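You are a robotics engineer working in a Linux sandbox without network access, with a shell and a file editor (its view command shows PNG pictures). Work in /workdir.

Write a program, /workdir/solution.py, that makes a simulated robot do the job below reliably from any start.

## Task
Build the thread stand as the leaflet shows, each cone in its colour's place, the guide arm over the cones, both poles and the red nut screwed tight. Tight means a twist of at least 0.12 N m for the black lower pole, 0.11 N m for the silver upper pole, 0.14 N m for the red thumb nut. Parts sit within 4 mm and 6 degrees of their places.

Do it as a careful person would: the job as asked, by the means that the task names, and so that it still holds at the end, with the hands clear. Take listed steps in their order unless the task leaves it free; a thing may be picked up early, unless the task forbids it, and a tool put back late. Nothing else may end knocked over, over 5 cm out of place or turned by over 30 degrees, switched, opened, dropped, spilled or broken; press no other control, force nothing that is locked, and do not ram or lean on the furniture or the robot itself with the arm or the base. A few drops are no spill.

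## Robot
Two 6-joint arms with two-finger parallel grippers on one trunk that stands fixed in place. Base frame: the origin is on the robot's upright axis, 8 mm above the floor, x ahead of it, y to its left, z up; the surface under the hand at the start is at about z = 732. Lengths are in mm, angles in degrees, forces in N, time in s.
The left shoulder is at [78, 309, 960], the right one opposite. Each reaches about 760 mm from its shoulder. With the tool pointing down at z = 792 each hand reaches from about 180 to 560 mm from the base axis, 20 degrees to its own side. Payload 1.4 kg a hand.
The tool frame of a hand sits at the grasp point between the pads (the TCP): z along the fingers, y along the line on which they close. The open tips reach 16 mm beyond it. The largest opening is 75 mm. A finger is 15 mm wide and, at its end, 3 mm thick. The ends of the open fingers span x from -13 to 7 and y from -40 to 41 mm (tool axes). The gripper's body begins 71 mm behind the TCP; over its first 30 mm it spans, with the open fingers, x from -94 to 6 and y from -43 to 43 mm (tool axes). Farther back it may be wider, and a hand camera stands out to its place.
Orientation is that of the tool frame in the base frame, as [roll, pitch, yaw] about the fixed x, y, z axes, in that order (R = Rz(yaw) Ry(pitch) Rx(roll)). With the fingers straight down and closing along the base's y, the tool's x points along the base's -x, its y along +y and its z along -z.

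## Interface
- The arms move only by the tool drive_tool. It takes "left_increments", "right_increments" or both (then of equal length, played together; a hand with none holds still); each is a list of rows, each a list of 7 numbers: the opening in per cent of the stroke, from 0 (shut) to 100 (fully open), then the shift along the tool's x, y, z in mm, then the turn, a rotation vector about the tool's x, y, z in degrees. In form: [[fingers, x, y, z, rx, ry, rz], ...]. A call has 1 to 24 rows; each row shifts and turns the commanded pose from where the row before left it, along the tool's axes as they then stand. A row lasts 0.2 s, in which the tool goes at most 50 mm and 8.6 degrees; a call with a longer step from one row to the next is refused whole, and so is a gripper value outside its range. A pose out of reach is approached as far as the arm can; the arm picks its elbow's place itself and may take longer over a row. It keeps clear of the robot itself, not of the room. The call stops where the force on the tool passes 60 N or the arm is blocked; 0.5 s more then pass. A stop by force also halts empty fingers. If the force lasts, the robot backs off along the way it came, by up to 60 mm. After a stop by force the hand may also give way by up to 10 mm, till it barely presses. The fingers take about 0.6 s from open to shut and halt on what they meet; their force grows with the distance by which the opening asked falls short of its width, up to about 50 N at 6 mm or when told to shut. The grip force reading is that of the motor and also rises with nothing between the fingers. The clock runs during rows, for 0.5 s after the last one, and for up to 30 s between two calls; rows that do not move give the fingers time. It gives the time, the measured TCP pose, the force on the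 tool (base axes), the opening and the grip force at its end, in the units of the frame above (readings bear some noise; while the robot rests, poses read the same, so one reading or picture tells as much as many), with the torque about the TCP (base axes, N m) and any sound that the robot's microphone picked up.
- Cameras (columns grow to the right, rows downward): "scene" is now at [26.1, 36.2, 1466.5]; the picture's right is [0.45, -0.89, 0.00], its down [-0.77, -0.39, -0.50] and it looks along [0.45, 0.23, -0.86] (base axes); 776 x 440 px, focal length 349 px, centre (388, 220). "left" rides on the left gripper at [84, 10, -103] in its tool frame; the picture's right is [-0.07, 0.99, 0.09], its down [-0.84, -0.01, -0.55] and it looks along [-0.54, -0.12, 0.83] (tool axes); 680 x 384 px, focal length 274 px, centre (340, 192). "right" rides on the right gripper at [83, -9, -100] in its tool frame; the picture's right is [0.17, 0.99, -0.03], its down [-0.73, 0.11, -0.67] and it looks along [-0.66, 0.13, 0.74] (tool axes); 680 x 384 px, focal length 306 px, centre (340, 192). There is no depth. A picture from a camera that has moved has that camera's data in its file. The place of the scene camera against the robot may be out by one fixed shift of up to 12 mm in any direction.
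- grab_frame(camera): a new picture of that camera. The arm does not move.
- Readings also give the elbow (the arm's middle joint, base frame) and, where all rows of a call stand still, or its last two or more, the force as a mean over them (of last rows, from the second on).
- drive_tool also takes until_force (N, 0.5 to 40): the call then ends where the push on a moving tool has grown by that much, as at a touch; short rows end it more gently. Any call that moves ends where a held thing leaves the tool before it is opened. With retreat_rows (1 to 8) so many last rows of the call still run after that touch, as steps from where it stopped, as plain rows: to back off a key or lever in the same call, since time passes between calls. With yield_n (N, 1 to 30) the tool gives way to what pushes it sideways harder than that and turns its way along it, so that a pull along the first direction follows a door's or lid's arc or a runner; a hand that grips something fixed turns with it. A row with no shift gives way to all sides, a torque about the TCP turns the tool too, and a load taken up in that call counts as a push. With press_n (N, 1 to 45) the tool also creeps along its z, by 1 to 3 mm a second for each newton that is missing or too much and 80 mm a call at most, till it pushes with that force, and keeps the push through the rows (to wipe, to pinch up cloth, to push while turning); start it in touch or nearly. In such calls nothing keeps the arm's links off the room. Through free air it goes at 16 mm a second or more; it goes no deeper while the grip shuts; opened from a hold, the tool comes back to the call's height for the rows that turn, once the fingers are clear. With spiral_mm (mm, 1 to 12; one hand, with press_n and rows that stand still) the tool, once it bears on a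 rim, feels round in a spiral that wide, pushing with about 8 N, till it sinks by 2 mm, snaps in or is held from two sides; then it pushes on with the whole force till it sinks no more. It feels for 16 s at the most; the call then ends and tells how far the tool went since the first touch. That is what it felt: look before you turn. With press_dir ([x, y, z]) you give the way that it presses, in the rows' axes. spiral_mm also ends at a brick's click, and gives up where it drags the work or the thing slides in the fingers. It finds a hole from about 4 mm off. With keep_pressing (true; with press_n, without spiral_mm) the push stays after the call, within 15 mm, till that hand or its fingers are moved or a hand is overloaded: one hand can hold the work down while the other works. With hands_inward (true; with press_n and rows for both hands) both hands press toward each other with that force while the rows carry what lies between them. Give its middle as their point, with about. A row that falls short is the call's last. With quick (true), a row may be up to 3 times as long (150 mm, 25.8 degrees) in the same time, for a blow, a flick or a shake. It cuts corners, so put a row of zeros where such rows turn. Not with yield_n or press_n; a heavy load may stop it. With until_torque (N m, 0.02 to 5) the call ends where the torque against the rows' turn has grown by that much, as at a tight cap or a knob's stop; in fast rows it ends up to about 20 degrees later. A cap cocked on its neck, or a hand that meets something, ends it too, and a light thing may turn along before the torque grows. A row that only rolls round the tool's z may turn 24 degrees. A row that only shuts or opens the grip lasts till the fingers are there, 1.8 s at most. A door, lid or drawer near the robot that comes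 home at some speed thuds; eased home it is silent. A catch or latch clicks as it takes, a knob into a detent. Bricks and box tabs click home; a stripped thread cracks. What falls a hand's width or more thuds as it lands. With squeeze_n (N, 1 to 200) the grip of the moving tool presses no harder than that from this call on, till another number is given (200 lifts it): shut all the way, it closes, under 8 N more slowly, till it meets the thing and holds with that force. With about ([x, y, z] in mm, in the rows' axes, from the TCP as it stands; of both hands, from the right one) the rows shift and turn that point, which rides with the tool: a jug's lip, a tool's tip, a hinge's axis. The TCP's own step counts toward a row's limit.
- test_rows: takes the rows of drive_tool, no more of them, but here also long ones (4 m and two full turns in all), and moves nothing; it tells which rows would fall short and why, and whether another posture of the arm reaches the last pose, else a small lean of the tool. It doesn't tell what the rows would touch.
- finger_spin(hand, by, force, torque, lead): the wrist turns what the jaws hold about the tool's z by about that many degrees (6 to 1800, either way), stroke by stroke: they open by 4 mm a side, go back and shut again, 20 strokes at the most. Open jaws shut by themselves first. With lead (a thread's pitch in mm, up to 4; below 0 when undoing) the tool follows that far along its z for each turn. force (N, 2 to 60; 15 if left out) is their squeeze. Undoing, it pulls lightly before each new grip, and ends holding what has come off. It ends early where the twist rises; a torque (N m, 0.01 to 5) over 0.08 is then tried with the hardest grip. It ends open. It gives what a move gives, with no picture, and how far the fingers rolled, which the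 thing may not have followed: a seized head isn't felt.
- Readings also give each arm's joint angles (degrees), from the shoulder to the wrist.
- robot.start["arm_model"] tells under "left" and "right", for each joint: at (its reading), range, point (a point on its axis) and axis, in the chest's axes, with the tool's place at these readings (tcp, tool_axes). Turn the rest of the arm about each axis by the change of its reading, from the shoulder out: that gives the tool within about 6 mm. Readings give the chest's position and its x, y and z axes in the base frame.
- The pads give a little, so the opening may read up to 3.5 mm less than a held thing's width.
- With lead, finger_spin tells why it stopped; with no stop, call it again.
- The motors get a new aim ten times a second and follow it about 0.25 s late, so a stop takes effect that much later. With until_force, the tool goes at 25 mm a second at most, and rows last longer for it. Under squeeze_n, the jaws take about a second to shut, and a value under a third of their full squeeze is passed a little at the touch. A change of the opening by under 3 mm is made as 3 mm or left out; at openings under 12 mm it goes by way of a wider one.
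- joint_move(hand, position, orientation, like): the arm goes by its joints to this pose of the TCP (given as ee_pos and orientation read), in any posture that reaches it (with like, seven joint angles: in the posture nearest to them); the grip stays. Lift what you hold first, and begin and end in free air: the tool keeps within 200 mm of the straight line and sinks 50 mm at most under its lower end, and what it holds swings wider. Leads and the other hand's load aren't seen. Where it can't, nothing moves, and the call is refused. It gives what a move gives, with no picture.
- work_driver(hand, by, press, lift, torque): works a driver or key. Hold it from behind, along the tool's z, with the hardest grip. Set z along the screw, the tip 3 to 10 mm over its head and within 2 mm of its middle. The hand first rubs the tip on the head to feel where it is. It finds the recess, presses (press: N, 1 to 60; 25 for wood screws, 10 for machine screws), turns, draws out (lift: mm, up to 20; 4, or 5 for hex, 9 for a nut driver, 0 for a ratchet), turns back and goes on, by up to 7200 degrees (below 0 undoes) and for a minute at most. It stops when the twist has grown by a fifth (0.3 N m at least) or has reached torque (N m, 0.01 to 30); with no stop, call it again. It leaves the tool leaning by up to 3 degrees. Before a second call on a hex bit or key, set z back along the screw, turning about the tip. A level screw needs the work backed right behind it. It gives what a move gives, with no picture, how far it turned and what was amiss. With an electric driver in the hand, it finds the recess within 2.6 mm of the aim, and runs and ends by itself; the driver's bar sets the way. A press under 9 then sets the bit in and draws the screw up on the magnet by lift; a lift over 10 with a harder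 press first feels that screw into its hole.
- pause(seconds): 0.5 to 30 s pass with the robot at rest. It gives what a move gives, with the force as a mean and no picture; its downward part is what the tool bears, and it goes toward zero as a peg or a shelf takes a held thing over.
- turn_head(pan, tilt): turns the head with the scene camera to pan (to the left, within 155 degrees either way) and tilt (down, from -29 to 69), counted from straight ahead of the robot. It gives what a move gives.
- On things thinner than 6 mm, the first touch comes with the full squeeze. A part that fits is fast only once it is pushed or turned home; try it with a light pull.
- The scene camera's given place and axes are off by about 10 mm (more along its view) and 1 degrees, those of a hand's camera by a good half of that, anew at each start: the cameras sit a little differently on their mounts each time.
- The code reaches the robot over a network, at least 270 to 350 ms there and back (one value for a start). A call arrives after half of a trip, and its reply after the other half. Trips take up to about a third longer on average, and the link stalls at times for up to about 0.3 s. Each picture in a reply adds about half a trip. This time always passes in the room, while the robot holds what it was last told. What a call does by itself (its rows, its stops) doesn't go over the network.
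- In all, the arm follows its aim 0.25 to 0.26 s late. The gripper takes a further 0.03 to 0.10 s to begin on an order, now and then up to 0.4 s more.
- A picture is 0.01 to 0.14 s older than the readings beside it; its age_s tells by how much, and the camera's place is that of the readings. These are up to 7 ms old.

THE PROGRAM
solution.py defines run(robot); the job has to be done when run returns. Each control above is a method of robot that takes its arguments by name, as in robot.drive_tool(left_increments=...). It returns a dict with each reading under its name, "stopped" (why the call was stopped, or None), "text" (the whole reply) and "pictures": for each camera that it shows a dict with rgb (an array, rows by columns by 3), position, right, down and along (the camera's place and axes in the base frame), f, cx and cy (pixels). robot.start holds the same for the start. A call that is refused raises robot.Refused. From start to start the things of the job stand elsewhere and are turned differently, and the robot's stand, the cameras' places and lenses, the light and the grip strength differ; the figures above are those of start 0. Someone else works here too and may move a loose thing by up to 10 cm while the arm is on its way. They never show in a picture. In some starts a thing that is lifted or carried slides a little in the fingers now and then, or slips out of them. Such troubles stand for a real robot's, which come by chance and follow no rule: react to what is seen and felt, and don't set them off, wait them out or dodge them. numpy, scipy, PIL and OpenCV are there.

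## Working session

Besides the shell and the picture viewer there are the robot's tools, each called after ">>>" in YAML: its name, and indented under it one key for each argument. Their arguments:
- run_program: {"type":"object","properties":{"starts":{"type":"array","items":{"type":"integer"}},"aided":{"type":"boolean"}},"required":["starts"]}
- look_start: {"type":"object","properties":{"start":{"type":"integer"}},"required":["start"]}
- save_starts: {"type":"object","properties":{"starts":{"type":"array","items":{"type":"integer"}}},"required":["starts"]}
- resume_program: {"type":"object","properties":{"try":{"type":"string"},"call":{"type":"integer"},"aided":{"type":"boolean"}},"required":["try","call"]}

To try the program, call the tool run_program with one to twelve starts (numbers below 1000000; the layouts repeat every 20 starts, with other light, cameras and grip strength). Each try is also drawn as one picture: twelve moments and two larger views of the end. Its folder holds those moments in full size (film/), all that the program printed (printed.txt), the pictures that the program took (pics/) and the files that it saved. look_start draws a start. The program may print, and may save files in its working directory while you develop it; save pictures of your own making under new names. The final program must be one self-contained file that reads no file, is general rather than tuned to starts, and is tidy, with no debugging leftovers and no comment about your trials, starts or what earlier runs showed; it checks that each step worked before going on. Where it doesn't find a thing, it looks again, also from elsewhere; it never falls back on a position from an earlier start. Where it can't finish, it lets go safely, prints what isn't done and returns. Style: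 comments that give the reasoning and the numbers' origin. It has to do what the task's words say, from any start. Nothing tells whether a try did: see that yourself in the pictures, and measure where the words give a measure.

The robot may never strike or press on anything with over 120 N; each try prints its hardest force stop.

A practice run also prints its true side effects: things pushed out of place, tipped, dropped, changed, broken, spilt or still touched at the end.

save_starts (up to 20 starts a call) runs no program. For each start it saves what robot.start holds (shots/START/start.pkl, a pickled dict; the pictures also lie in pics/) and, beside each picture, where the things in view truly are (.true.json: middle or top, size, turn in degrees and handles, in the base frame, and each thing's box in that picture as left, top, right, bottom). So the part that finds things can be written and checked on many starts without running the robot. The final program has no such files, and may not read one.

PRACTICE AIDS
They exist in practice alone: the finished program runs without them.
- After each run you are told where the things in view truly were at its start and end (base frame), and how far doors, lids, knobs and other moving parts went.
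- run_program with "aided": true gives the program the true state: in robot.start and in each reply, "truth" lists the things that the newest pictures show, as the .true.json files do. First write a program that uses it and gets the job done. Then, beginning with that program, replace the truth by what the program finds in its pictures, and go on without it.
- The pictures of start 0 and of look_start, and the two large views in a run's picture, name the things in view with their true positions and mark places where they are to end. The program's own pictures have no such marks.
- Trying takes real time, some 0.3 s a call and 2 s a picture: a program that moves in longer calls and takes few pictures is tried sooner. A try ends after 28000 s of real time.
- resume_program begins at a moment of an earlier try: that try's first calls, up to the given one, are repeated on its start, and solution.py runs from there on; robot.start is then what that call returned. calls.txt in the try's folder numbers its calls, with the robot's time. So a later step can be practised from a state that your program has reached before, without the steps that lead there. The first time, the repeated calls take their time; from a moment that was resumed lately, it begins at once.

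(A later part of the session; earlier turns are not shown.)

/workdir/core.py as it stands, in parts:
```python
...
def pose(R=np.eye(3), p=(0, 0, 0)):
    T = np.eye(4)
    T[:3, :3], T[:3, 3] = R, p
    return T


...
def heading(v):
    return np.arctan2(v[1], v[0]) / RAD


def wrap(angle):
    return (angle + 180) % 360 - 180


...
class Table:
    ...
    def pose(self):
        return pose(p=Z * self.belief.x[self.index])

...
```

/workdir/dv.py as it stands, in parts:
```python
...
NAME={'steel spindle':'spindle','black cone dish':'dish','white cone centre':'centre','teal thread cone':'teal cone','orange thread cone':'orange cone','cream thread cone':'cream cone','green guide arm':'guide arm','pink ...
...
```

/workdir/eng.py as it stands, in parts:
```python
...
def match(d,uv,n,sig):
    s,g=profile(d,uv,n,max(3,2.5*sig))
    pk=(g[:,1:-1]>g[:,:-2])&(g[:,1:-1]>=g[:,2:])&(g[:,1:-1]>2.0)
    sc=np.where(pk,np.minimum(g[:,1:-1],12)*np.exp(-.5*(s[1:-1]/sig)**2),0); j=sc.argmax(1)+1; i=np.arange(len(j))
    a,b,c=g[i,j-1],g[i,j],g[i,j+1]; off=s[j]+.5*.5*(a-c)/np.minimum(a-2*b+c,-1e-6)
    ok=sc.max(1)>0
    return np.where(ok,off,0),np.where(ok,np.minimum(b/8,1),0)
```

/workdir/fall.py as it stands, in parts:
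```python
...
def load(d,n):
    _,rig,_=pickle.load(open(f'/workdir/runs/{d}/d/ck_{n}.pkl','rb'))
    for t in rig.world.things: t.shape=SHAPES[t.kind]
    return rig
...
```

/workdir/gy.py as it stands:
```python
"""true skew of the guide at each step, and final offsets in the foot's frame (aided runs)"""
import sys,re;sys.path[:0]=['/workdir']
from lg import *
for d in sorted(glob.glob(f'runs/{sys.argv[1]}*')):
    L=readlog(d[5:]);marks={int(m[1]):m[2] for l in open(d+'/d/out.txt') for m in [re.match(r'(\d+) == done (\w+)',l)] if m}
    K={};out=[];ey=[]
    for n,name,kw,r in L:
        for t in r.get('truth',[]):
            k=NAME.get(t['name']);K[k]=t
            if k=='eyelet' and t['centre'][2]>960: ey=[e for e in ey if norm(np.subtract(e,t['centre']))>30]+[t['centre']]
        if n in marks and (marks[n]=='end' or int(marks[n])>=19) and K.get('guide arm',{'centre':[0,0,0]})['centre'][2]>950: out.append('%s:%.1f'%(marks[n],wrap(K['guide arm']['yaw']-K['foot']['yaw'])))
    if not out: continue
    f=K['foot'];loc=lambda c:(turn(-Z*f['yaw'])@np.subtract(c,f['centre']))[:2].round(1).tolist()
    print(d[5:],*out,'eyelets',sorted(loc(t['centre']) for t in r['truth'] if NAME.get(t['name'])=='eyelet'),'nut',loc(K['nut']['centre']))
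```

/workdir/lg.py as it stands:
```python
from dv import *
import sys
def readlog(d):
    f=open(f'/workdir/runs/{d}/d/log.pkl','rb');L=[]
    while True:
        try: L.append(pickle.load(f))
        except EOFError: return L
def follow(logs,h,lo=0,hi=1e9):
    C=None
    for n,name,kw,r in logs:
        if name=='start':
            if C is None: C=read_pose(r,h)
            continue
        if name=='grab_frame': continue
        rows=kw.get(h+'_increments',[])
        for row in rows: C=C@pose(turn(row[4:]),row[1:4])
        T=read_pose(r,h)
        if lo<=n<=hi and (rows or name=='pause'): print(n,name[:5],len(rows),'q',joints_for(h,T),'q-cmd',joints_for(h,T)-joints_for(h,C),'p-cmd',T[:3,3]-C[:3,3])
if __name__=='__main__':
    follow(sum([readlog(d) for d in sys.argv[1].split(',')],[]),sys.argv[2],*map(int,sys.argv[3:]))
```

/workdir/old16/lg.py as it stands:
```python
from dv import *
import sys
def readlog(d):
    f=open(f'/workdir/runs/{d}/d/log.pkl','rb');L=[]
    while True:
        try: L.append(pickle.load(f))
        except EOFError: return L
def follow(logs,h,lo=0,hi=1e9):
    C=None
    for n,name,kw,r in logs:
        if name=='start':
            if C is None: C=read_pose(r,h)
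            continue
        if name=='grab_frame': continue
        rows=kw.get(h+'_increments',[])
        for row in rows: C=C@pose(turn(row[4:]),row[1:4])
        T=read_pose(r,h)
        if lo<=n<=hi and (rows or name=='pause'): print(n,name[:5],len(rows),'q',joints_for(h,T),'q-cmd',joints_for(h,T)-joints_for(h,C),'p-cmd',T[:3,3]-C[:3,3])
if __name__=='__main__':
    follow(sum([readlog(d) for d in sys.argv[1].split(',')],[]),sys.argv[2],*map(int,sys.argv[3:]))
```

>>> run_program:
  starts: [307,309,313,314,315,316,317,318,319,320]
  aided: true

```text
start 307: the program ran to its end; ended at 2485 s after 1419 calls; force stops 0; side effects: none; picture: runs/029_start307/film.png
truly, at the start (base frame, mm): steel spindle middle [485.0, -90.0, 792.0], turned 147.0 degrees; black cone dish middle [636.0, 295.0, 739.0], turned 111.0 degrees; white cone centre middle [350.0, 261.0, 745.0], turned -74.0 degrees; teal thread cone middle [551.0, 660.0, 784.0], turned -88.0 degrees; steel spindle middle [489.0, -139.0, 792.0], turned 98.0 degrees; black cone dish middle [489.0, 586.0, 739.0], turned -104.0 degrees; white cone centre middle [570.0, 410.0, 745.0], turned -36.0 degrees; cream thread cone middle [395.0, 503.0, 784.0], turned 148.0 degrees; steel spindle middle [492.0, -187.0, 792.0], turned 179.0 degrees; black cone dish middle [610.0, 497.0, 739.0], turned 148.0 degrees; white cone centre middle [458.0, 328.0, 745.0], turned -137.0 degrees; orange thread cone middle [489.0, 419.0, 784.0], turned -95.0 degrees; green guide arm middle [397.0, 75.0, 740.0], turned -103.0 degrees; pink thread eyelet middle [424.0, 32.0, 737.0], turned 126.0 degrees; pink thread eyelet middle [338.0, -146.0, 737.0], turned 4.0 degrees; pink thread eyelet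 middle [636.0, -104.0, 737.0], turned 71.0 degrees
truly, at the end (base frame, mm): black cone dish middle [591.0, 86.0, 759.0], turned 101.0 degrees; teal thread cone middle [481.0, 218.0, 808.0], turned -139.0 degrees; black cone dish middle [536.0, 153.0, 759.0], turned -85.0 degrees; cream thread cone middle [538.0, 153.0, 808.0], turned 97.0 degrees; black cone dish middle [480.0, 220.0, 759.0], turned 166.0 degrees; orange thread cone middle [593.0, 87.0, 808.0], turned -135.0 degrees; green guide arm middle [565.0, 177.0, 995.0], turned -50.0 degrees; pink thread eyelet middle [591.0, 86.0, 992.0], turned -143.0 degrees; pink thread eyelet middle [536.0, 153.0, 992.0], turned 46.0 degrees; pink thread eyelet middle [481.0, 218.0, 992.0], turned 149.0 degrees; black lower pole middle [594.0, 201.0, 827.0], turned 158.0 degrees; silver upper pole middle [594.0, 201.0, 949.0], turned -15.0 degrees; red thumb nut middle [594.0, 201.0, 1013.0], turned 33.0 degrees
built

start 309: the program ran to its end; ended at 2551 s after 1368 calls; force stops 0; side effects: none; picture: runs/029_start309/film.png
truly, at the start (base frame, mm): steel spindle middle [402.0, -232.0, 792.0], turned 156.0 degrees; black cone dish middle [482.0, 333.0, 741.0], turned -6.0 degrees; white cone centre middle [389.0, 195.0, 747.0], turned -46.0 degrees; teal thread cone middle [399.0, 285.0, 784.0], turned 149.0 degrees; steel spindle middle [428.0, -271.0, 792.0], turned 55.0 degrees; black cone dish middle [499.0, 459.0, 741.0], turned -153.0 degrees; white cone centre middle [450.0, 171.0, 747.0], turned -21.0 degrees; cream thread cone middle [611.0, 352.0, 784.0], turned -34.0 degrees; steel spindle middle [455.0, -310.0, 792.0], turned -60.0 degrees; black cone dish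 middle [698.0, 483.0, 741.0], turned 43.0 degrees; white cone centre middle [338.0, 372.0, 747.0], turned -76.0 degrees; orange thread cone middle [641.0, 248.0, 784.0], turned -106.0 degrees; green guide arm middle [329.0, 43.0, 742.0], turned -94.0 degrees; pink thread eyelet middle [448.0, 50.0, 739.0], turned -179.0 degrees; pink thread eyelet middle [306.0, -66.0, 739.0], turned -136.0 degrees; pink thread eyelet middle [627.0, -187.0, 739.0], turned -50.0 degrees
truly, at the end (base frame, mm): black cone dish middle [513.0, -67.0, 760.0], turned -4.0 degrees; teal thread cone middle [567.0, 90.0, 807.0], turned 109.0 degrees; black cone dish middle [538.0, 10.0, 760.0], turned 157.0 degrees; cream thread cone middle [539.0, 9.0, 807.0], turned -86.0 degrees; black cone dish middle [565.0, 90.0, 760.0], turned 4.0 degrees; orange thread cone middle [514.0, -67.0, 807.0], turned -125.0 degrees; green guide arm middle [572.0, -21.0, 987.0], turned -76.0 degrees; pink thread eyelet middle [627.0, -187.0, 739.0], turned -50.0 degrees; black lower pole middle [607.0, -12.0, 825.0], turned -2.0 degrees; silver upper pole middle [607.0, -12.0, 943.0], turned -92.0 degrees; red thumb nut middle [607.0, -12.0, 1005.0], turned 130.0 degrees
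failed 28 Trouble('the guide arm stays askew')

start 313: the program ran to its end; ended at 2152 s after 1163 calls; force stops 0; side effects: none; picture: runs/029_start313/film.png
truly, at the start (base frame, mm): steel spindle middle [470.0, -41.0, 803.0], turned -175.0 degrees; black cone dish middle [328.0, 587.0, 751.0], turned 171.0 degrees; white cone centre middle [433.0, 673.0, 756.0], turned 167.0 degrees; teal thread cone middle [709.0, 256.0, 796.0], turned -74.0 degrees; steel spindle middle [473.0, -90.0, 803.0], turned -115.0 degrees; black cone dish middle [469.0, 501.0, 751.0], turned 163.0 degrees; white cone centre middle [488.0, 368.0, 756.0], turned -90.0 degrees; cream thread cone middle [387.0, 477.0, 796.0], turned 12.0 degrees; steel spindle middle [476.0, -139.0, 803.0], turned 179.0 degrees; black cone dish middle [598.0, 608.0, 751.0], turned -153.0 degrees; white cone centre middle [594.0, 405.0, 756.0], turned 87.0 degrees; orange thread cone middle [325.0, 406.0, 796.0], turned 49.0 degrees; green guide arm middle [396.0, 144.0, 752.0], turned -79.0 degrees; pink thread eyelet middle [678.0, 5.0, 749.0], turned 152.0 degrees; pink thread eyelet middle [343.0, 55.0, 749.0], turned -133.0 degrees; black lower pole middle [553.0, -52.0, 830.0], turned 121.0 degrees
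truly, at the end (base frame, mm): black cone dish middle [544.0, 182.0, 770.0], turned 114.0 degrees; teal thread cone middle [585.0, 258.0, 819.0], turned -51.0 degrees; black cone dish middle [584.0, 259.0, 770.0], turned -144.0 degrees; cream thread cone middle [546.0, 182.0, 819.0], turned -25.0 degrees; black cone dish middle [505.0, 106.0, 770.0], turned 161.0 degrees; orange thread cone middle [506.0, 106.0, 819.0], turned -8.0 degrees; green guide arm middle [573.0, 146.0, 1007.0], turned -89.0 degrees; black lower pole middle [611.0, 147.0, 839.0], turned 62.0 degrees; silver upper pole middle [611.0, 147.0, 960.0], turned 62.0 degrees; red thumb nut middle [611.0, 147.0, 1025.0], turned -120.0 degrees; red ankle cap middle [415.0, 810.0, 751.0], turned -131.0 degrees
failed 28 Trouble('the guide arm stays askew')

start 314: the program ran to its end; ended at 2121 s after 1157 calls; force stops 0; side effects: none; picture: runs/029_start314/film.png
truly, at the start (base frame, mm): steel spindle middle [463.0, -120.0, 802.0], turned 57.0 degrees; black cone dish middle [400.0, 579.0, 749.0], turned -41.0 degrees; white cone centre middle [359.0, 279.0, 755.0], turned -6.0 degrees; teal thread cone middle [523.0, 342.0, 794.0], turned 151.0 degrees; steel spindle middle [462.0, -169.0, 802.0], turned -26.0 degrees; black cone dish middle [543.0, 527.0, 749.0], turned -122.0 degrees; white cone centre middle [419.0, 303.0, 755.0], turned 40.0 degrees; cream thread cone middle [655.0, 365.0, 794.0], turned -108.0 degrees; steel spindle middle [460.0, -218.0, 802.0], turned 67.0 degrees; black cone dish middle [644.0, 472.0, 749.0], turned 171.0 degrees; white cone centre middle [667.0, 655.0, 755.0], turned 145.0 degrees; orange thread cone middle [371.0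, 421.0, 794.0], turned -132.0 degrees; green guide arm middle [387.0, 95.0, 750.0], turned -78.0 degrees; pink thread eyelet middle [388.0, -48.0, 747.0], turned 61.0 degrees; pink thread eyelet middle [584.0, -29.0, 747.0], turned -73.0 degrees; pink thread eyelet middle [608.0, -309.0, 747.0], turned 32.0 degrees
truly, at the end (base frame, mm): black cone dish middle [652.0, 73.0, 769.0], turned -72.0 degrees; teal thread cone middle [526.0, 187.0, 818.0], turned 129.0 degrees; black cone dish middle [588.0, 130.0, 769.0], turned -115.0 degrees; cream thread cone middle [589.0, 132.0, 818.0], turned -110.0 degrees; black cone dish middle [524.0, 188.0, 769.0], turned 139.0 degrees; orange thread cone middle [654.0, 73.0, 818.0], turned -144.0 degrees; green guide arm middle [629.0, 150.0, 1005.0], turned -13.0 degrees; pink thread eyelet middle [388.0, -48.0, 747.0], turned 61.0 degrees; black lower pole middle [638.0, 186.0, 837.0], turned -140.0 degrees; silver upper pole middle [638.0, 186.0, 959.0], turned -90.0 degrees; red thumb nut middle [638.0, 186.0, 1023.0], turned -77.0 degrees
failed 28 Trouble("the guide arm doesn't show over the cones")

start 315: the simulator could not run this start; take another

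start 316: the program ran to its end; ended at 2540 s after 1410 calls; force stops 0; side effects: none; picture: runs/029_start316/film.png
truly, at the start (base frame, mm): steel spindle middle [406.0, -238.0, 796.0], turned 84.0 degrees; black cone dish middle [458.0, 491.0, 746.0], turned 2.0 degrees; white cone centre middle [321.0, 210.0, 751.0], turned 70.0 degrees; teal thread cone middle [474.0, 324.0, 789.0], turned -180.0 degrees; steel spindle middle [401.0, -284.0, 796.0], turned 19.0 degrees; black cone dish middle [555.0, 508.0, 746.0], turned -103.0 degrees; white cone centre middle [498.0, 259.0, 751.0], turned -35.0 degrees; cream thread cone middle [593.0, 172.0, 789.0], turned -53.0 degrees; steel spindle middle [396.0, -331.0, 796.0], turned -53.0 degrees; black cone dish middle [565.0, 389.0, 746.0], turned -118.0 degrees; white cone centre middle [571.0, 278.0, 751.0], turned -170.0 degrees; orange thread cone middle [349.0, 359.0, 789.0], turned -83.0 degrees; green guide arm middle [308.0, 3.0, 747.0], turned -95.0 degrees; pink thread eyelet middle [301.0, 1.0, 749.0], turned 31.0 degrees; pink thread eyelet middle [431.0, -440.0, 744.0], turned 84.0 degrees; pink thread eyelet middle [352.0, -146.0, 744.0], turned 129.0 degrees
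truly, at the end (base frame, mm): black cone dish middle [504.0, 30.0, 764.0], turned -47.0 degrees; teal thread cone middle [503.0, 31.0, 812.0], turned 141.0 degrees; black cone dish middle [504.0, -53.0, 764.0], turned -153.0 degrees; cream thread cone middle [505.0, -53.0, 812.0], turned -62.0 degrees; black cone dish middle [506.0, -135.0, 764.0], turned -118.0 degrees; orange thread cone middle [506.0, -136.0, 812.0], turned -134.0 degrees; green guide arm middle [540.0, -49.0, 992.0], turned -94.0 degrees; pink thread eyelet middle [498.0, -128.0, 989.0], turned 0.0 degrees; pink thread eyelet middle [510.0, 37.0, 989.0], turned 119.0 degrees; pink thread eyelet middle [504.0, -47.0, 989.0], turned 147.0 degrees; black lower pole middle [576.0, -52.0, 830.0], turned 128.0 degrees; silver upper pole middle [576.0, -52.0, 947.0], turned 162.0 degrees; red thumb nut middle [576.0, -52.0, 1009.0], turned -74.0 degrees; green rivet tray middle [442.0, 672.0, 742.0], turned -92.0 degrees; red ankle cap middle [483.0, 647.0, 746.0], turned -92.0 degrees; parts rack middle [401.0, -308.0, 760.0], turned -96.0 degrees
built

start 317: the program ran to its end; ended at 2378 s after 1331 calls; force stops 0; side effects: none; picture: runs/029_start317/film.png
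truly, at the start (base frame, mm): steel spindle middle [481.0, -47.0, 796.0], turned 157.0 degrees; black cone dish middle [420.0, 570.0, 744.0], turned 3.0 degrees; white cone centre middle [471.0, 417.0, 750.0], turned 171.0 degrees; cream thread cone middle [397.0, 414.0, 788.0], turned 84.0 degrees; steel spindle middle [483.0, -94.0, 796.0], turned -171.0 degrees; black cone dish middle [545.0, 663.0, 744.0], turned 176.0 degrees; white cone centre middle [521.0, 520.0, 750.0], turned 61.0 degrees; orange thread cone middle [710.0, 350.0, 788.0], turned 49.0 degrees; steel spindle middle [485.0, -142.0, 796.0], turned 92.0 degrees; black cone dish middle [653.0, 494.0, 744.0], turned -42.0 degrees; white cone centre middle [681.0, 118.0, 750.0], turned -76.0 degrees; teal thread cone middle [555.0, 417.0, 788.0], turned -36.0 degrees; green guide arm middle [376.0, 160.0, 745.0], turned -88.0 degrees; pink thread eyelet middle [484.0, -303.0, 743.0], turned 118.0 degrees; pink thread eyelet middle [366.0, 72.0, 743.0], turned 16.0 degrees; pink thread eyelet middle [451.0, 22.0, 743.0], turned 100.0 degrees
truly, at the end (base frame, mm): black cone dish middle [543.0, 106.0, 764.0], turned -59.0 degrees; cream thread cone middle [545.0, 274.0, 811.0], turned 65.0 degrees; black cone dish middle [544.0, 189.0, 764.0], turned 126.0 degrees; orange thread cone middle [545.0, 189.0, 811.0], turned 38.0 degrees; black cone dish middle [545.0, 273.0, 764.0], turned -11.0 degrees; teal thread cone middle [544.0, 107.0, 811.0], turned -66.0 degrees; green guide arm middle [581.0, 189.0, 995.0], turned -89.0 degrees; pink thread eyelet middle [544.0, 188.0, 992.0], turned -174.0 degrees; pink thread eyelet middle [545.0, 105.0, 992.0], turned 36.0 degrees; pink thread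 eyelet middle [543.0, 272.0, 992.0], turned 100.0 degrees; black lower pole middle [617.0, 189.0, 830.0], turned 73.0 degrees; silver upper pole middle [617.0, 189.0, 949.0], turned -84.0 degrees; red thumb nut middle [617.0, 189.0, 1012.0], turned -167.0 degrees
built

start 318: the program ran to its end; ended at 2750 s after 1447 calls; force stops 0; side effects: none; picture: runs/029_start318/film.png
truly, at the start (base frame, mm): steel spindle middle [345.0, -260.0, 807.0], turned 9.0 degrees; black cone dish middle [277.0, 486.0, 756.0], turned -124.0 degrees; white cone centre middle [258.0, 139.0, 762.0], turned -104.0 degrees; teal thread cone middle [393.0, 463.0, 799.0], turned -7.0 degrees; steel spindle middle [328.0, -304.0, 807.0], turned -158.0 degrees; black cone dish middle [284.0, 293.0, 756.0], turned -130.0 degrees; white cone centre middle [475.0, 222.0, 762.0], turned -66.0 degrees; orange thread cone middle [503.0, 344.0, 799.0], turned -158.0 degrees; steel spindle middle [312.0, -348.0, 807.0], turned -89.0 degrees; black cone dish middle [558.0, 414.0, 756.0], turned 173.0 degrees; white cone centre middle [379.0, 354.0, 762.0], turned 43.0 degrees; cream thread cone middle [192.0, 330.0, 799.0], turned 136.0 degrees; green guide arm middle [239.0, -66.0, 757.0], turned 139.0 degrees; pink thread eyelet middle [279.0, 65.0, 754.0], turned -135.0 degrees; pink thread eyelet middle [524.0, -321.0, 754.0], turned -90.0 degrees; pink thread eyelet middle [535.0, -149.0, 754.0], turned 26.0 degrees
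truly, at the end (base frame, mm): black cone dish middle [423.0, -10.0, 775.0], turned -124.0 degrees; teal thread cone middle [409.0, 72.0, 822.0], turned -67.0 degrees; black cone dish middle [438.0, -91.0, 775.0], turned 157.0 degrees; orange thread cone middle [422.0, -11.0, 822.0], turned 153.0 degrees; black cone dish middle [408.0, 71.0, 775.0], turned 173.0 degrees; cream thread cone middle [440.0, -91.0, 822.0], turned 46.0 degrees; green guide arm middle [458.0, -4.0, 1001.0], turned -79.0 degrees; pink thread eyelet middle [439.0, -92.0, 999.0], turned 176.0 degrees; pink thread eyelet middle [423.0, -11.0, 999.0], turned -49.0 degrees; pink thread eyelet middle [407.0, 70.0, 999.0], turned 67.0 degrees; black lower pole middle [494.0, 3.0, 840.0], turned 0.0 degrees; silver upper pole middle [494.0, 3.0, 957.0], turned -117.0 degrees; red thumb nut middle [494.0, 3.0, 1019.0], turned -4.0 degrees; red ankle cap middle [349.0, 743.0, 756.0], turned -123.0 degrees; parts rack middle [321.0, -328.0, 770.0], turned -110.0 degrees; green rivet tray middle [326.0, 782.0, 752.0], turned -123.0 degrees
built

start 319: the simulator could not run this start; take another

start 320: the program ran to its end; ended at 2028 s after 1110 calls; force stops 0; side effects: none; picture: runs/029_start320/film.png
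truly, at the start (base frame, mm): steel spindle middle [493.0, -98.0, 792.0], turned -142.0 degrees; black cone dish middle [275.0, 515.0, 740.0], turned 13.0 degrees; white cone centre middle [302.0, 310.0, 746.0], turned 131.0 degrees; teal thread cone middle [412.0, 394.0, 784.0], turned -138.0 degrees; steel spindle middle [491.0, -145.0, 792.0], turned 8.0 degrees; black cone dish middle [434.0, 552.0, 740.0], turned -176.0 degrees; white cone centre middle [626.0, 305.0, 746.0], turned 83.0 degrees; orange thread cone middle [499.0, 386.0, 784.0], turned 168.0 degrees; steel spindle middle [489.0, -193.0, 792.0], turned -153.0 degrees; black cone dish middle [568.0, 515.0, 740.0], turned 115.0 degrees; white cone centre middle [572.0, 684.0, 746.0], turned 36.0 degrees; cream thread cone middle [337.0, 412.0, 784.0], turned -96.0 degrees; green guide arm middle [390.0, 30.0, 741.0], turned -104.0 degrees; pink thread eyelet middle [638.0, -120.0, 739.0], turned 45.0 degrees; pink thread eyelet middle [440.0, -313.0, 739.0], turned -61.0 degrees; pink thread eyelet middle [288.0, -6.0, 739.0], turned 115.0 degrees
truly, at the end (base frame, mm): black cone dish middle [464.0, 237.0, 759.0], turned 13.0 degrees; teal thread cone middle [464.0, 236.0, 807.0], turned -159.0 degrees; black cone dish middle [547.0, 90.0, 759.0], turned -158.0 degrees; orange thread cone middle [507.0, 164.0, 807.0], turned 138.0 degrees; black cone dish middle [506.0, 165.0, 759.0], turned 104.0 degrees; cream thread cone middle [546.0, 91.0, 807.0], turned -136.0 degrees; green guide arm middle [550.0, 169.0, 990.0], turned -33.0 degrees; pink thread eyelet middle [638.0, -120.0, 739.0], turned 45.0 degrees; black lower pole middle [569.0, 200.0, 826.0], turned -149.0 degrees; silver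 upper pole middle [569.0, 200.0, 945.0], turned -33.0 degrees; red thumb nut middle [569.0, 200.0, 1008.0], turned -12.0 degrees; red ankle cap middle [345.0, 776.0, 741.0], turned -132.0 degrees; green rivet tray middle [328.0, 820.0, 736.0], turned -132.0 degrees
failed 28 Trouble("the guide arm doesn't show over the cones")
```

```bash
cd /workdir; python3 gy.py 029 2>&1 | tail -12; for d in runs/029_*; do echo $d; grep -E "skew|final|!!|thud" $d/d/out.txt | grep -v "== done" | sed -E 's/([0-9]\.[0-9]{2})[0-9]+/\1/g' | tr '\n' ';' | cut -c1-900; echo; done
```

```text
029_start307 20:1.0 21:1.0 22:1.0 23:1.0 24:1.0 25:1.0 26:31.0 27:3.0 28:1.0 29:1.0 30:1.0 31:1.0 32:1.0 33:1.0 34:1.0 end:1.0 eyelets [[-84.4, -29.5], [0.8, -27.6], [87.5, -27.1]] nut [-0.0, 47.6]
029_start309 20:15.0 21:18.0 22:20.0 23:16.0 24:15.0 25:15.0 26:45.0 end:33.0 eyelets [[158.2, 121.1]] nut [-0.8, 45.2]
029_start313 20:0.0 21:0.0 22:0.0 23:1.0 24:-1.0 25:-1.0 26:28.0 end:28.0 eyelets [] nut [0.5, 47.4]
029_start314 20:0.0 21:1.0 22:2.0 23:2.0 24:0.0 25:0.0 26:29.0 end:29.0 eyelets [[-28.8, -293.8]] nut [0.4, 47.4]
029_start315 20:0.0 21:6.0 eyelets [] nut [0.1, 47.2]
029_start316 20:-5.0 21:-5.0 22:-6.0 23:-4.0 24:-5.0 25:-5.0 26:24.0 27:-1.0 28:-5.0 29:-5.0 30:-5.0 31:-5.0 32:-5.0 33:-5.0 34:-5.0 end:-5.0 eyelets [[-89.4, -19.4], [-5.5, -26.9], [75.4, -34.3]] nut [0.8, 45.0]
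029_start317 20:0.0 21:0.0 22:0.0 23:2.0 24:0.0 25:0.0 26:30.0 27:1.0 28:1.0 29:1.0 30:1.0 31:1.0 32:1.0 33:1.0 34:1.0 end:1.0 eyelets [[-83.0, -28.0], [1.0, -27.0], [84.0, -26.0]] nut [0.0, 46.0]
029_start318 20:1.0 21:1.0 22:3.0 23:3.0 24:1.0 25:1.0 26:31.0 27:3.0 28:1.0 29:1.0 30:1.0 31:1.0 32:1.0 33:1.0 34:1.0 end:1.0 eyelets [[-81.2, -28.3], [1.4, -26.6], [83.9, -25.0]] nut [-0.1, 45.7]
029_start319 20:0.0 21:0.0 22:-1.0 23:1.0 24:-2.0 25:-2.0 26:28.0 27:3.0 28:-2.0 29:-2.0 30:27.0 31:3.0 32:-2.0 33:-2.0 34:-2.0 35:-2.0 36:-2.0 eyelets [[-89.0, -23.6], [-3.3, -28.4], [81.7, -31.1]] nut [-0.2, 46.7]
029_start320 20:0.0 21:2.0 22:1.0 23:1.0 24:-1.0 25:-1.0 26:27.0 end:27.0 eyelets [[311.7, -54.1]] nut [0.1, 46.1]
runs/029_start307
201  final [0.37 0.55] 0.22 0.08;783  final [0.2  0.33 0.37] -0.12 0.09;1000  skew 0.62;1029  final [0.11 0.33 0.37] 0.61 0.15;1033  skew 0.54;1057  skew 9.06;1083  skew 25.34;1098  skew 18.58;1117  skew 10.75;1139  skew 5.99;1158  skew 4.42;1177 !! Trying again: the guide arm stays askew;1180  skew 3.45;1197  skew 2.75;1213  skew 2.72;1231  skew 2.31;1262  final [0.22 0.12 0.35 0.4 ] 0.37 0.15;1266  skew 0.61;1414  final [0.26 0.24 0.08 0.45 0.57] 0.68 0.15;1418  skew 0.56;

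runs/029_start309
258  final [0.36 0.62] 0.22 0.08;880  final [0.27 0.81 0.67] -0.33 0.07;895 !! Trying again: the left arm was stopped: stopped in row 5 (left hand): the held thing left the tool; the commanded pose is now the measured one;1146  skew 5.59;1166  skew 1.44;1209  final [-0.    0.24  0.46  0.59] 0.13 0.18;1214  skew 1.05;1245  skew 29.94;1263  skew 27.09;1286  skew 21.86;1306  skew 18.67;1310  skew 18.59;1314  skew 18.60;1316 !! Trying again: the guide arm stays askew;1319  skew 32.39;1323  skew 32.08;1327  skew 32.05;1331  skew 31.99;1335  skew 31.91;1339  skew 31.87;1341 !! Trying again: the guide arm stays askew;1344  skew 31.82;1348  skew 31.79;1352  skew 31.75;1356  skew 31.67;1360  skew 31.68;1364  skew 31.70;    raise Trouble("the guide arm stays askew");core.Trouble: the guide arm stays askew;

runs/029_start313
75 !! Trying again: the eyelet is no longer where it was;243  final [0.09 0.26 0.24 0.35 0.36] 1.13 0.09;772  final [0.03 0.32 0.26 0.29 0.06 0.35 0.39] -0.78 0.09;1005  skew 0.58;1020  skew 1.33;1067  final [0.3  0.31] 0.07 0.17;1071  skew -0.24;1089  skew 29.50;1093  skew 29.33;1097  skew 29.28;1101  skew 29.20;1105  skew 29.20;1109  skew 29.12;1111 !! Trying again: the guide arm stays askew;1114  skew 29.05;1118  skew 29.05;1122  skew 29.05;1126  skew 29.02;1130  skew 29.01;1134  skew 29.00;1136 !! Trying again: the guide arm stays askew;1139  skew 29.03;1143  skew 29.00;1147  skew 28.98;1151  skew 28.98;1155  skew 28.97;1159  skew 28.97;    raise Trouble("the guide arm stays askew");core.Trouble: the guide arm stays askew;

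runs/029_start314
223  final [0.36 0.49] 0.13 0.08;477 !! Trying again: the centre is no longer where it was;797  final [0.11 0.37 0.34] -0.67 0.10;1009  skew 0.74;1070  final [-0.08 -0.09 -0.04 -0.07 -0.03 -0.01  0.2   0.15] -0.81 0.20;1088  final [0.43 0.38] -1.81 0.20;1092  skew 2.09;1123 !! Trying again: the guide arm doesn't show over the cones;1139 !! Trying again: the guide arm doesn't show over the cones;    off = skew(rig, guide) - DRAG;  File "/workdir/core.py", line 2417, in skew;

runs/029_start315
215  final [0.37 0.42] 0.22 0.10;436 !! Trying again: the dish is no longer where it was;838  final [0.27 0.44 0.44] -0.32 0.10;1050 !! Trying again: the nut doesn't find its seat;

runs/029_start316
216  final [0.25 0.23 0.21 0.22 0.29 0.17 0.11 0.31] -0.20 0.10;794  final [0.17 0.13 0.22 0.29 0.23 0.21 0.24 0.23] 0.08 0.07;1046  skew -1.23;1063  skew 1.08;1103  final [0.17 0.36 0.42] 0.05 0.17;1107  skew 0.29;1139  skew 29.30;1162  skew 20.48;1185  skew 10.62;1204  skew 2.51;1241  final [ 0.02  0.24  0.28  0.24  0.15  0.1  -0.03  0.14] -0.41 0.17;1257  final [0.06 0.2  0.38 0.49] -0.29 0.17;1261  skew -1.72;1388  final [0.16 0.03 0.2  0.49 0.27 0.2  0.05 0.01] 0.07 0.17;1405  final [0.17 0.12 0.11 0.43 0.51] 0.10 0.17;1409  skew -1.51;

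runs/029_start317
232  final [0.11 0.31 0.37] 0.12 0.08;757  final [0.09 0.36 0.27 0.16 0.3  0.33] -0.29 0.08;990  skew -0.86;1011  skew 1.45;1075  final [-0.02  0.27  0.24  0.22  0.24  0.45  0.46] -3.05 0.16;1079  skew 0.14;1098  skew -1.93;1124  skew 0.34;1144  skew 0.64;1176  final [0.03 0.57 0.57] 0.01 0.16;1180  skew 0.44;1326  final [0.18 0.28 0.51] 0.63 0.16;1330  skew 0.75;

runs/029_start318
200  final [0.4  0.45] 0.17 0.06;729  final [0.55 0.59] -0.03 0.07;931  skew 2.12;953  skew 2.35;975  skew -3.01;995  skew 2.26;1032  final [0.24 0.47 0.38] 0.14 0.14;1036  skew 1.13;1057  skew 29.38;1080  skew 23.47;1103  skew 17.15;1125  skew 12.10;1144  skew 8.55;1165  skew 7.59;1184 !! Trying again: the guide arm stays askew;1187  skew 5.07;1206  skew 4.09;1222  skew 3.58;1242  skew 3.56;1260  skew 2.84;1278  skew 2.61;1305  final [0.45 0.42] 0.33 0.14;1309  skew 0.86;1315 !! Trying again: the eyelet is no longer where it was;1442  final [0.3  0.41] 0.56 0.14;1446  skew 0.78;

runs/029_start319
214  final [0.09 0.46 0.31] 0.55 0.05;783  final [0.03 0.42 0.44] -0.37 0.08;1118  skew -0.81;1138  skew 1.15;1171  final [0.19 0.12 0.41 0.38] 0.22 0.15;1175  skew -2.04;1189  skew 26.62;1204  skew 17.17;1226  skew 5.16;1248  skew 3.91;1265  skew 2.94;1287  skew 2.72;1316  final [0.08 0.2  0.22 0.33 0.45] 0.14 0.15;1320  skew -2.08;1337  skew 26.77;1356  skew 17.54;1374  skew 5.52;1391  skew 2.50;1423  final [0.26 0.26 0.14 0.19 0.45 0.5 ] 0.25 0.15;1427  skew -2.33;

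runs/029_start320
221  final [0.07 0.25 0.22 0.31 0.16 0.25 0.13 0.23] 0.13 0.08;789  final [0.05 0.13 0.14 0.2  0.23 0.23 0.17 0.14] -0.45 0.08;1000  skew 1.49;1042  final [0.3  0.19 0.14 0.02 0.19 0.23 0.4  0.35] -0.00 0.15;1046  skew -0.59;1076 !! Trying again: the guide arm doesn't show over the cones;1092 !! Trying again: the guide arm doesn't show over the cones;    off = skew(rig, guide) - DRAG;  File "/workdir/core.py", line 2417, in skew;
```

```bash
cd /workdir && cat ckl.py lg.py && cat > fy.py <<'E'
"""true and believed foot pose at each checkpoint"""
import sys,re;sys.path[:0]=['/workdir']
from lg import *
import pickle
for d in sorted(glob.glob(f'runs/{sys.argv[1]}*')):
    L=readlog(d[5:]);marks={int(m[1]):m[2] for l in open(d+'/d/out.txt') for m in [re.match(r'(\d+) == done (\w+)',l)] if m}
    f=None;out=[];prev=None;pe=None
    for n,name,kw,r in L:
        for t in r.get('truth',[]):
            if NAME.get(t['name'])=='foot':
                f=t;cur=(*t['centre'][:2],t['yaw'])
                if prev is None or np.abs(np.subtract(cur,prev)).max()>1.4: out.append('[%d T %.0f %.0f %.0f]'%(n,*cur));prev=cur
        if n in marks and f:
            _,rig,_=pickle.load(open(f'{d}/d/ck_{n}.pkl','rb'));T=rig.world.one('foot').pose();e=wrap(heading(T[:3,0])-f['yaw'])
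            if pe is None or abs(e-pe)>0.7: out.append('%s:%.1f'%(marks[n],e));pe=e
    print(d[5:],*out)
E
python3 fy.py 029; grep -A14 "done 18" runs/029_start309/d/out.txt | cut -c1-170 | head -3;  sed -n '/^87[0-9] /,/^91[0-9] /p' runs/029_start309/d/out.txt | cut -c1-200
```

```text
import sys; sys.path.insert(0,'/workdir')
from dv import *
def cks(d): return sorted(glob.glob(f'/workdir/runs/{d}/d/ck_*.pkl'),key=lambda f:int(f.split('_')[-1][:-4]))
def ck(d,i):
    n,rig,res=pickle.load(open(cks(d)[i],'rb'))
    for t in rig.world.things: t.shape=SHAPES[t.kind]
    rig.world.__dict__.setdefault('missed',{})
    return rig,rig.world,res
from dv import *
import sys
def readlog(d):
    f=open(f'/workdir/runs/{d}/d/log.pkl','rb');L=[]
    while True:
        try: L.append(pickle.load(f))
        except EOFError: return L
def follow(logs,h,lo=0,hi=1e9):
    C=None
    for n,name,kw,r in logs:
        if name=='start':
            if C is None: C=read_pose(r,h)
            continue
        if name=='grab_frame': continue
        rows=kw.get(h+'_increments',[])
        for row in rows: C=C@pose(turn(row[4:]),row[1:4])
        T=read_pose(r,h)
        if lo<=n<=hi and (rows or name=='pause'): print(n,name[:5],len(rows),'q',joints_for(h,T),'q-cmd',joints_for(h,T)-joints_for(h,C),'p-cmd',T[:3,3]-C[:3,3])
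if __name__=='__main__':
    follow(sum([readlog(d) for d in sys.argv[1].split(',')],[]),sys.argv[2],*map(int,sys.argv[3:]))
029_start307 [350 T 557 170 -51] 9:-0.2
029_start309 [125 T 556 -14 -89] 4:-0.6 [181 T 558 -14 -89] [212 T 556 -13 -89] [243 T 559 -9 -93] [258 T 556 -10 -94] 5:4.4 6:-1.4 [879 T 553 -10 -96] 19:0.6 [927 T 556 -7 -99] [928 T 564 2 -109] 20:13.1 end:-0.4
029_start313 [281 T 568 170 -118] 7:0.7 11:-0.3
029_start314 [108 T 602 146 -39] 4:-0.7 [993 T 604 149 -40] 22:1.5 [1038 T 606 151 -42] 24:2.5
029_start315 [262 T 587 109 -111] 7:-0.9
029_start316 [84 T 527 -46 -94] 4:-0.5 [700 T 529 -50 -92] [725 T 530 -51 -90] 19:-5.5 27:-4.1
029_start317 [92 T 570 189 -90] 4:-0.7
029_start318 [243 T 448 -5 -80] 7:0.6 15:-0.4 19:0.6
029_start319 [652 T 543 162 -47] 18:-1.3
029_start320 [262 T 529 178 -60] 7:-0.8
774 == done 18 fit_part upper pole t=1373 real 1213 cpu 129
774 strokes (Hold(hand='left', height=70, bite=11, pitch=72, side=None), np.float64(19.534941196790417), np.float64(-80.46505880320959))
792  stroke 0 0.06 3.0 0.9883720930232558 None
871   > stopped in row 2 (left hand): the torque grew by the amount asked; the commanded pose is now the measured one
871  stroke 10 -0.22 -0.2 0.9651162790697675 stopped in row 2 (left hand): the torque grew by the amount asked; the commanded pose is now the measured one
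880  final [0.27 0.81 0.67] -0.3320797315954138 0.07395139553193403
882 == done 19 screw upper pole t=1557 real 1629 cpu 132
883 guide arm [350.46  29.14 735.32] 23 Hold(hand='left', height=9.5, bite=0, pitch=51, side=60) True
895   > stopped in row 5 (left hand): the held thing left the tool; the commanded pose is now the measured one
895 !! Trying again: the left arm was stopped: stopped in row 5 (left hand): the held thing left the tool; the commanded pose is now the measured one
906 examined guide arm 0.99 [417.59 -20.32 735.35] (array([417.86, -20.48, 735.36]), 0) False
906 guide arm [417.86 -20.48 735.36] 22 Hold(hand='left', height=9.5, bite=0, pitch=51, side=60) True
924    hover [-1.08  0.49  3.73] m 0.94 F [-6.0, 3.2, -2.9] 19.6
925    lower 6 [ -0.97  -0.4  -10.45] m 0.94 F [7.6, -5.0, 2.1] 19.6
926    lower 16 [ -0.32  -0.51 -13.29] m 0.94 F [2.1, -0.5, 9.9] 19.6
927    lower 32 [  7.5    0.31 -16.09] m 0.94 F [-4.9, 3.6, 13.7] 19.6
928    stir 24 [  3.37   4.01 -26.97] m 0.94 F [4.3, -2.7, 1.6] 19.6
930 refit guide arm 1.5 mm 0.8 deg 0.78>0.94
931    rest [  5.01  -0.03 -27.68] m 0.95 F [3.0, -0.6, 6.5] 19.6
934    left [  0.91   0.16 -27.18] m 0.93 F [7.2, -5.2, 3.0] 38.9
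934 == done 20 fit_part guide arm t=1667 real 1775 cpu 149
935 nut [ 439.24 -393.59  756.25] 20 Hold(hand='right', height=8, bite=0, pitch=56, side=None) True
940 refit cream cone 3.1 mm 3.4 deg 0.53>0.87
940 refit lower pole 1.3 mm 2.1 deg 0.38>0.92
942 refit upper pole 1.3 mm 2.6 deg 0.40>0.82
942 refit guide arm 4.5 mm 5.3 deg 0.31>0.85
954 refit upper pole 1.6 mm 2.9 deg 0.40>0.89
962    hover [-1.14  0.08  1.08] m 0.83 F [1.4, 1.0, 0.7] 29.2
963    lower 5 [ 2.28  0.86 -0.26] m 0.83 F [9.3, 4.8, 4.4] 29.2
964    stir 5 [ 2.48  1.51 -0.43] m 0.83 F [7.2, 4.6, 3.8] 29.2
967 refit nut 2.5 mm 1.5 deg 0.39>0.98
967    rest [-1.12  0.07  0.48] m 1.00 F [2.5, 0.9, 1.8] 29.2
969 refit nut 2.3 mm 0.2 deg 0.34>0.97
970 refit nut 2.9 mm 0.4 deg 0.41>0.88
970    pulled [0.35 0.46 9.64] m 0.86 F [6.1, 2.0, 1.6] 29.2
973 refit nut 2.8 mm 0.6 deg 0.29>0.99
974 refit guide arm 1.8 mm 2.9 deg 0.52>0.91
979    hover [-1.27  0.58  2.86] m 1.00 F [-6.7, -3.7, -2.9] 29.2
980    lower 5 [ 0.04  1.79 -1.64] m 1.00 F [2.6, 0.8, 7.2] 29.2
981    stir 5 [-0.1   1.29 -1.09] m 1.00 F [5.0, 2.4, 5.7] 29.2
984    rest [-0.26 -0.02 -2.03] m 0.86 F [-2.7, -1.1, -1.1] 29.2
988    left [-0.94 -0.09 -0.97] m 0.88 F [6.7, 1.9, 1.7] 46.2
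988 == done 21 fit_part nut t=1752 real 1935 cpu 157
988 strokes (Hold(hand='left', height=8, bite=0, pitch=78, side=None), np.float64(19.688428058926323), np.float64(-80.31157194107368))
1002  stroke 0 -0.01 8.5 None None
1010  stroke 1 0.20 8.1 0.8888888888888888 None
1020  stroke 2 0.21 7.8 0.9166666666666666 None
1027  stroke 3 0.14 7.4 1.0 None
1034  stroke 4 0.13 7.1 None None
1041  stroke 5 0.19 6.7 None None
1047  stroke 6 0.23 6.4 None None
1053  stroke 7 0.14 6.0 None None
1059  stroke 8 0.21 5.7 None None
1065  stroke 9 0.21 5.3 None None
1072  stroke 10 0.09 5.0 1.0 None
1079  stroke 11 0.11 4.7 None None
1086  stroke 12 0.16 4.4 None None
1092  stroke 13 0.15 4.0 None None
1100  stroke 14 0.23 3.7 None None
1106  stroke 15 0.14 3.4 None None
1113  stroke 16 0.14 3.0 None None
1118  stroke 17 0.23 2.7 None None
1124  stroke 18 0.20 2.4 None None
1130  stroke 19 0.23 1.9 0.625 None
1136  stroke 20 0.21 1.5 None None
1143 == done 22 screw nut t=2054 real 2606 cpu 160
1146  skew 5.595964920563574
1154 refit upper pole 1.0 mm 0.4 deg 0.46>0.84
1166  skew 1.44903202298849
1166 == done 23 square guide arm t=2107 real 2642 cpu 162
1166 strokes (Hold(hand='left', height=8, bite=0, pitch=78, side=None), np.float64(19.683108198403158), np.float64(-80.31689180159684))
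1178  stroke 0 0.20 1.4 0.8636363636363636 None
1185  stroke 1 0.17 1.1 0.6666666666666666 None
1191   > stopped in row 12 (left hand): the torque grew by the amount asked; the commanded pose is now the measured one
1191  stroke 2 -0.14 0.8 0.6666666666666666 stopped in row 12 (left hand): the torque grew by the amount asked; the commanded pose is now the measured one
1200   > stopped in row 3 (left hand): the torque grew by the amount asked; the commanded pose is now the measured one
1200  stroke 3 -0.20 0.1 0.6956521739130435 stopped in row 3 (left hand): the torque grew by the amount asked; the commanded pose is now the measured one
1203 refit guide arm 2.1 mm 3.7 deg 0.47>0.93
1209  final [-0.    0.24  0.46  0.59] 0.13204207888491126 0.180462354242232
1211 == done 24 screw nut t=2185 real 2840 cpu 164
1214  skew 1.0549456131319346
1214 == done 25 skew guide arm t=2193 real 2844 cpu 165
1231 == done 26 ease nut t=2221 real 2890 cpu 166
1245 refit guide arm 18.4 mm 28.8 deg 0.41>0.81
1245  skew 29.94960530924635
1263 refit cream cone 0.8 mm 5.6 deg 0.56>0.72
1263  skew 27.092879711782558
1265 refit guide arm 1.3 mm 1.2 deg 0.55>0.93
1286  skew 21.86087261635913
1306  skew 18.678328417333773
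1310  skew 18.59547147377546
1314 refit foot 4.0 mm 13.6 deg 0.54>0.81
1314 refit teal cone 2.1 mm 4.5 deg 0.40>0.86
1314  skew 18.60439282652419
1316 refit guide arm 7.7 mm 12.1 deg 0.36>0.95
1316 !! Trying again: the guide arm stays askew
1318 refit orange cone 0.5 mm 4.8 deg 0.48>0.76
1319  skew 32.39844306149115
1323  skew 32.08277054476139
1327  skew 32.055291154666975
1329 refit teal cone 1.1 mm 2.0 deg 0.61>0.94
1331  skew 31.997805737393463
1335  skew 31.915745997932987
1339  skew 31.87609721414549
1341 !! Trying again: the guide arm stays askew
1344  skew 31.82947792917537
1348  skew 31.79167158881745
1352  skew 31.750363855162675
1356  skew 31.67847700742658
1360  skew 31.68403210801216
1364  skew 31.705414562970475
1366 FAILED Traceback (most recent call last):
  File "/workdir/full.py", line 57, in go
    for _ in build(rig): pass
             ~~~~~^^^^^
  File "/workdir/core.py", line 2663, in build
    clamp_guide(rig, guide, nut, seat)
    ~~~~~~~~~~~^^^^^^^^^^^^^^^^^^^^^^^
  File "/workdir/core.py", line 2626, in clamp_guide
    persist(rig, square, guide, tries=3)
    ~~~~~~~^^^^^^^^^^^^^^^^^^^^^^^^^^^^^
  File "/workdir/full.py", line 43, in g
    r=f(rig,*a,**k);S['res'].append(r)
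  File "/workdir/core.py", line 2484, in persist
    return step(rig, *arguments)
  File "/workdir/core.py", line 2447, in square
    raise Trouble("the guide arm stays askew")
core.Trouble: the guide arm stays askew

1368 == done end t=2550 real 3148 cpu 182
```

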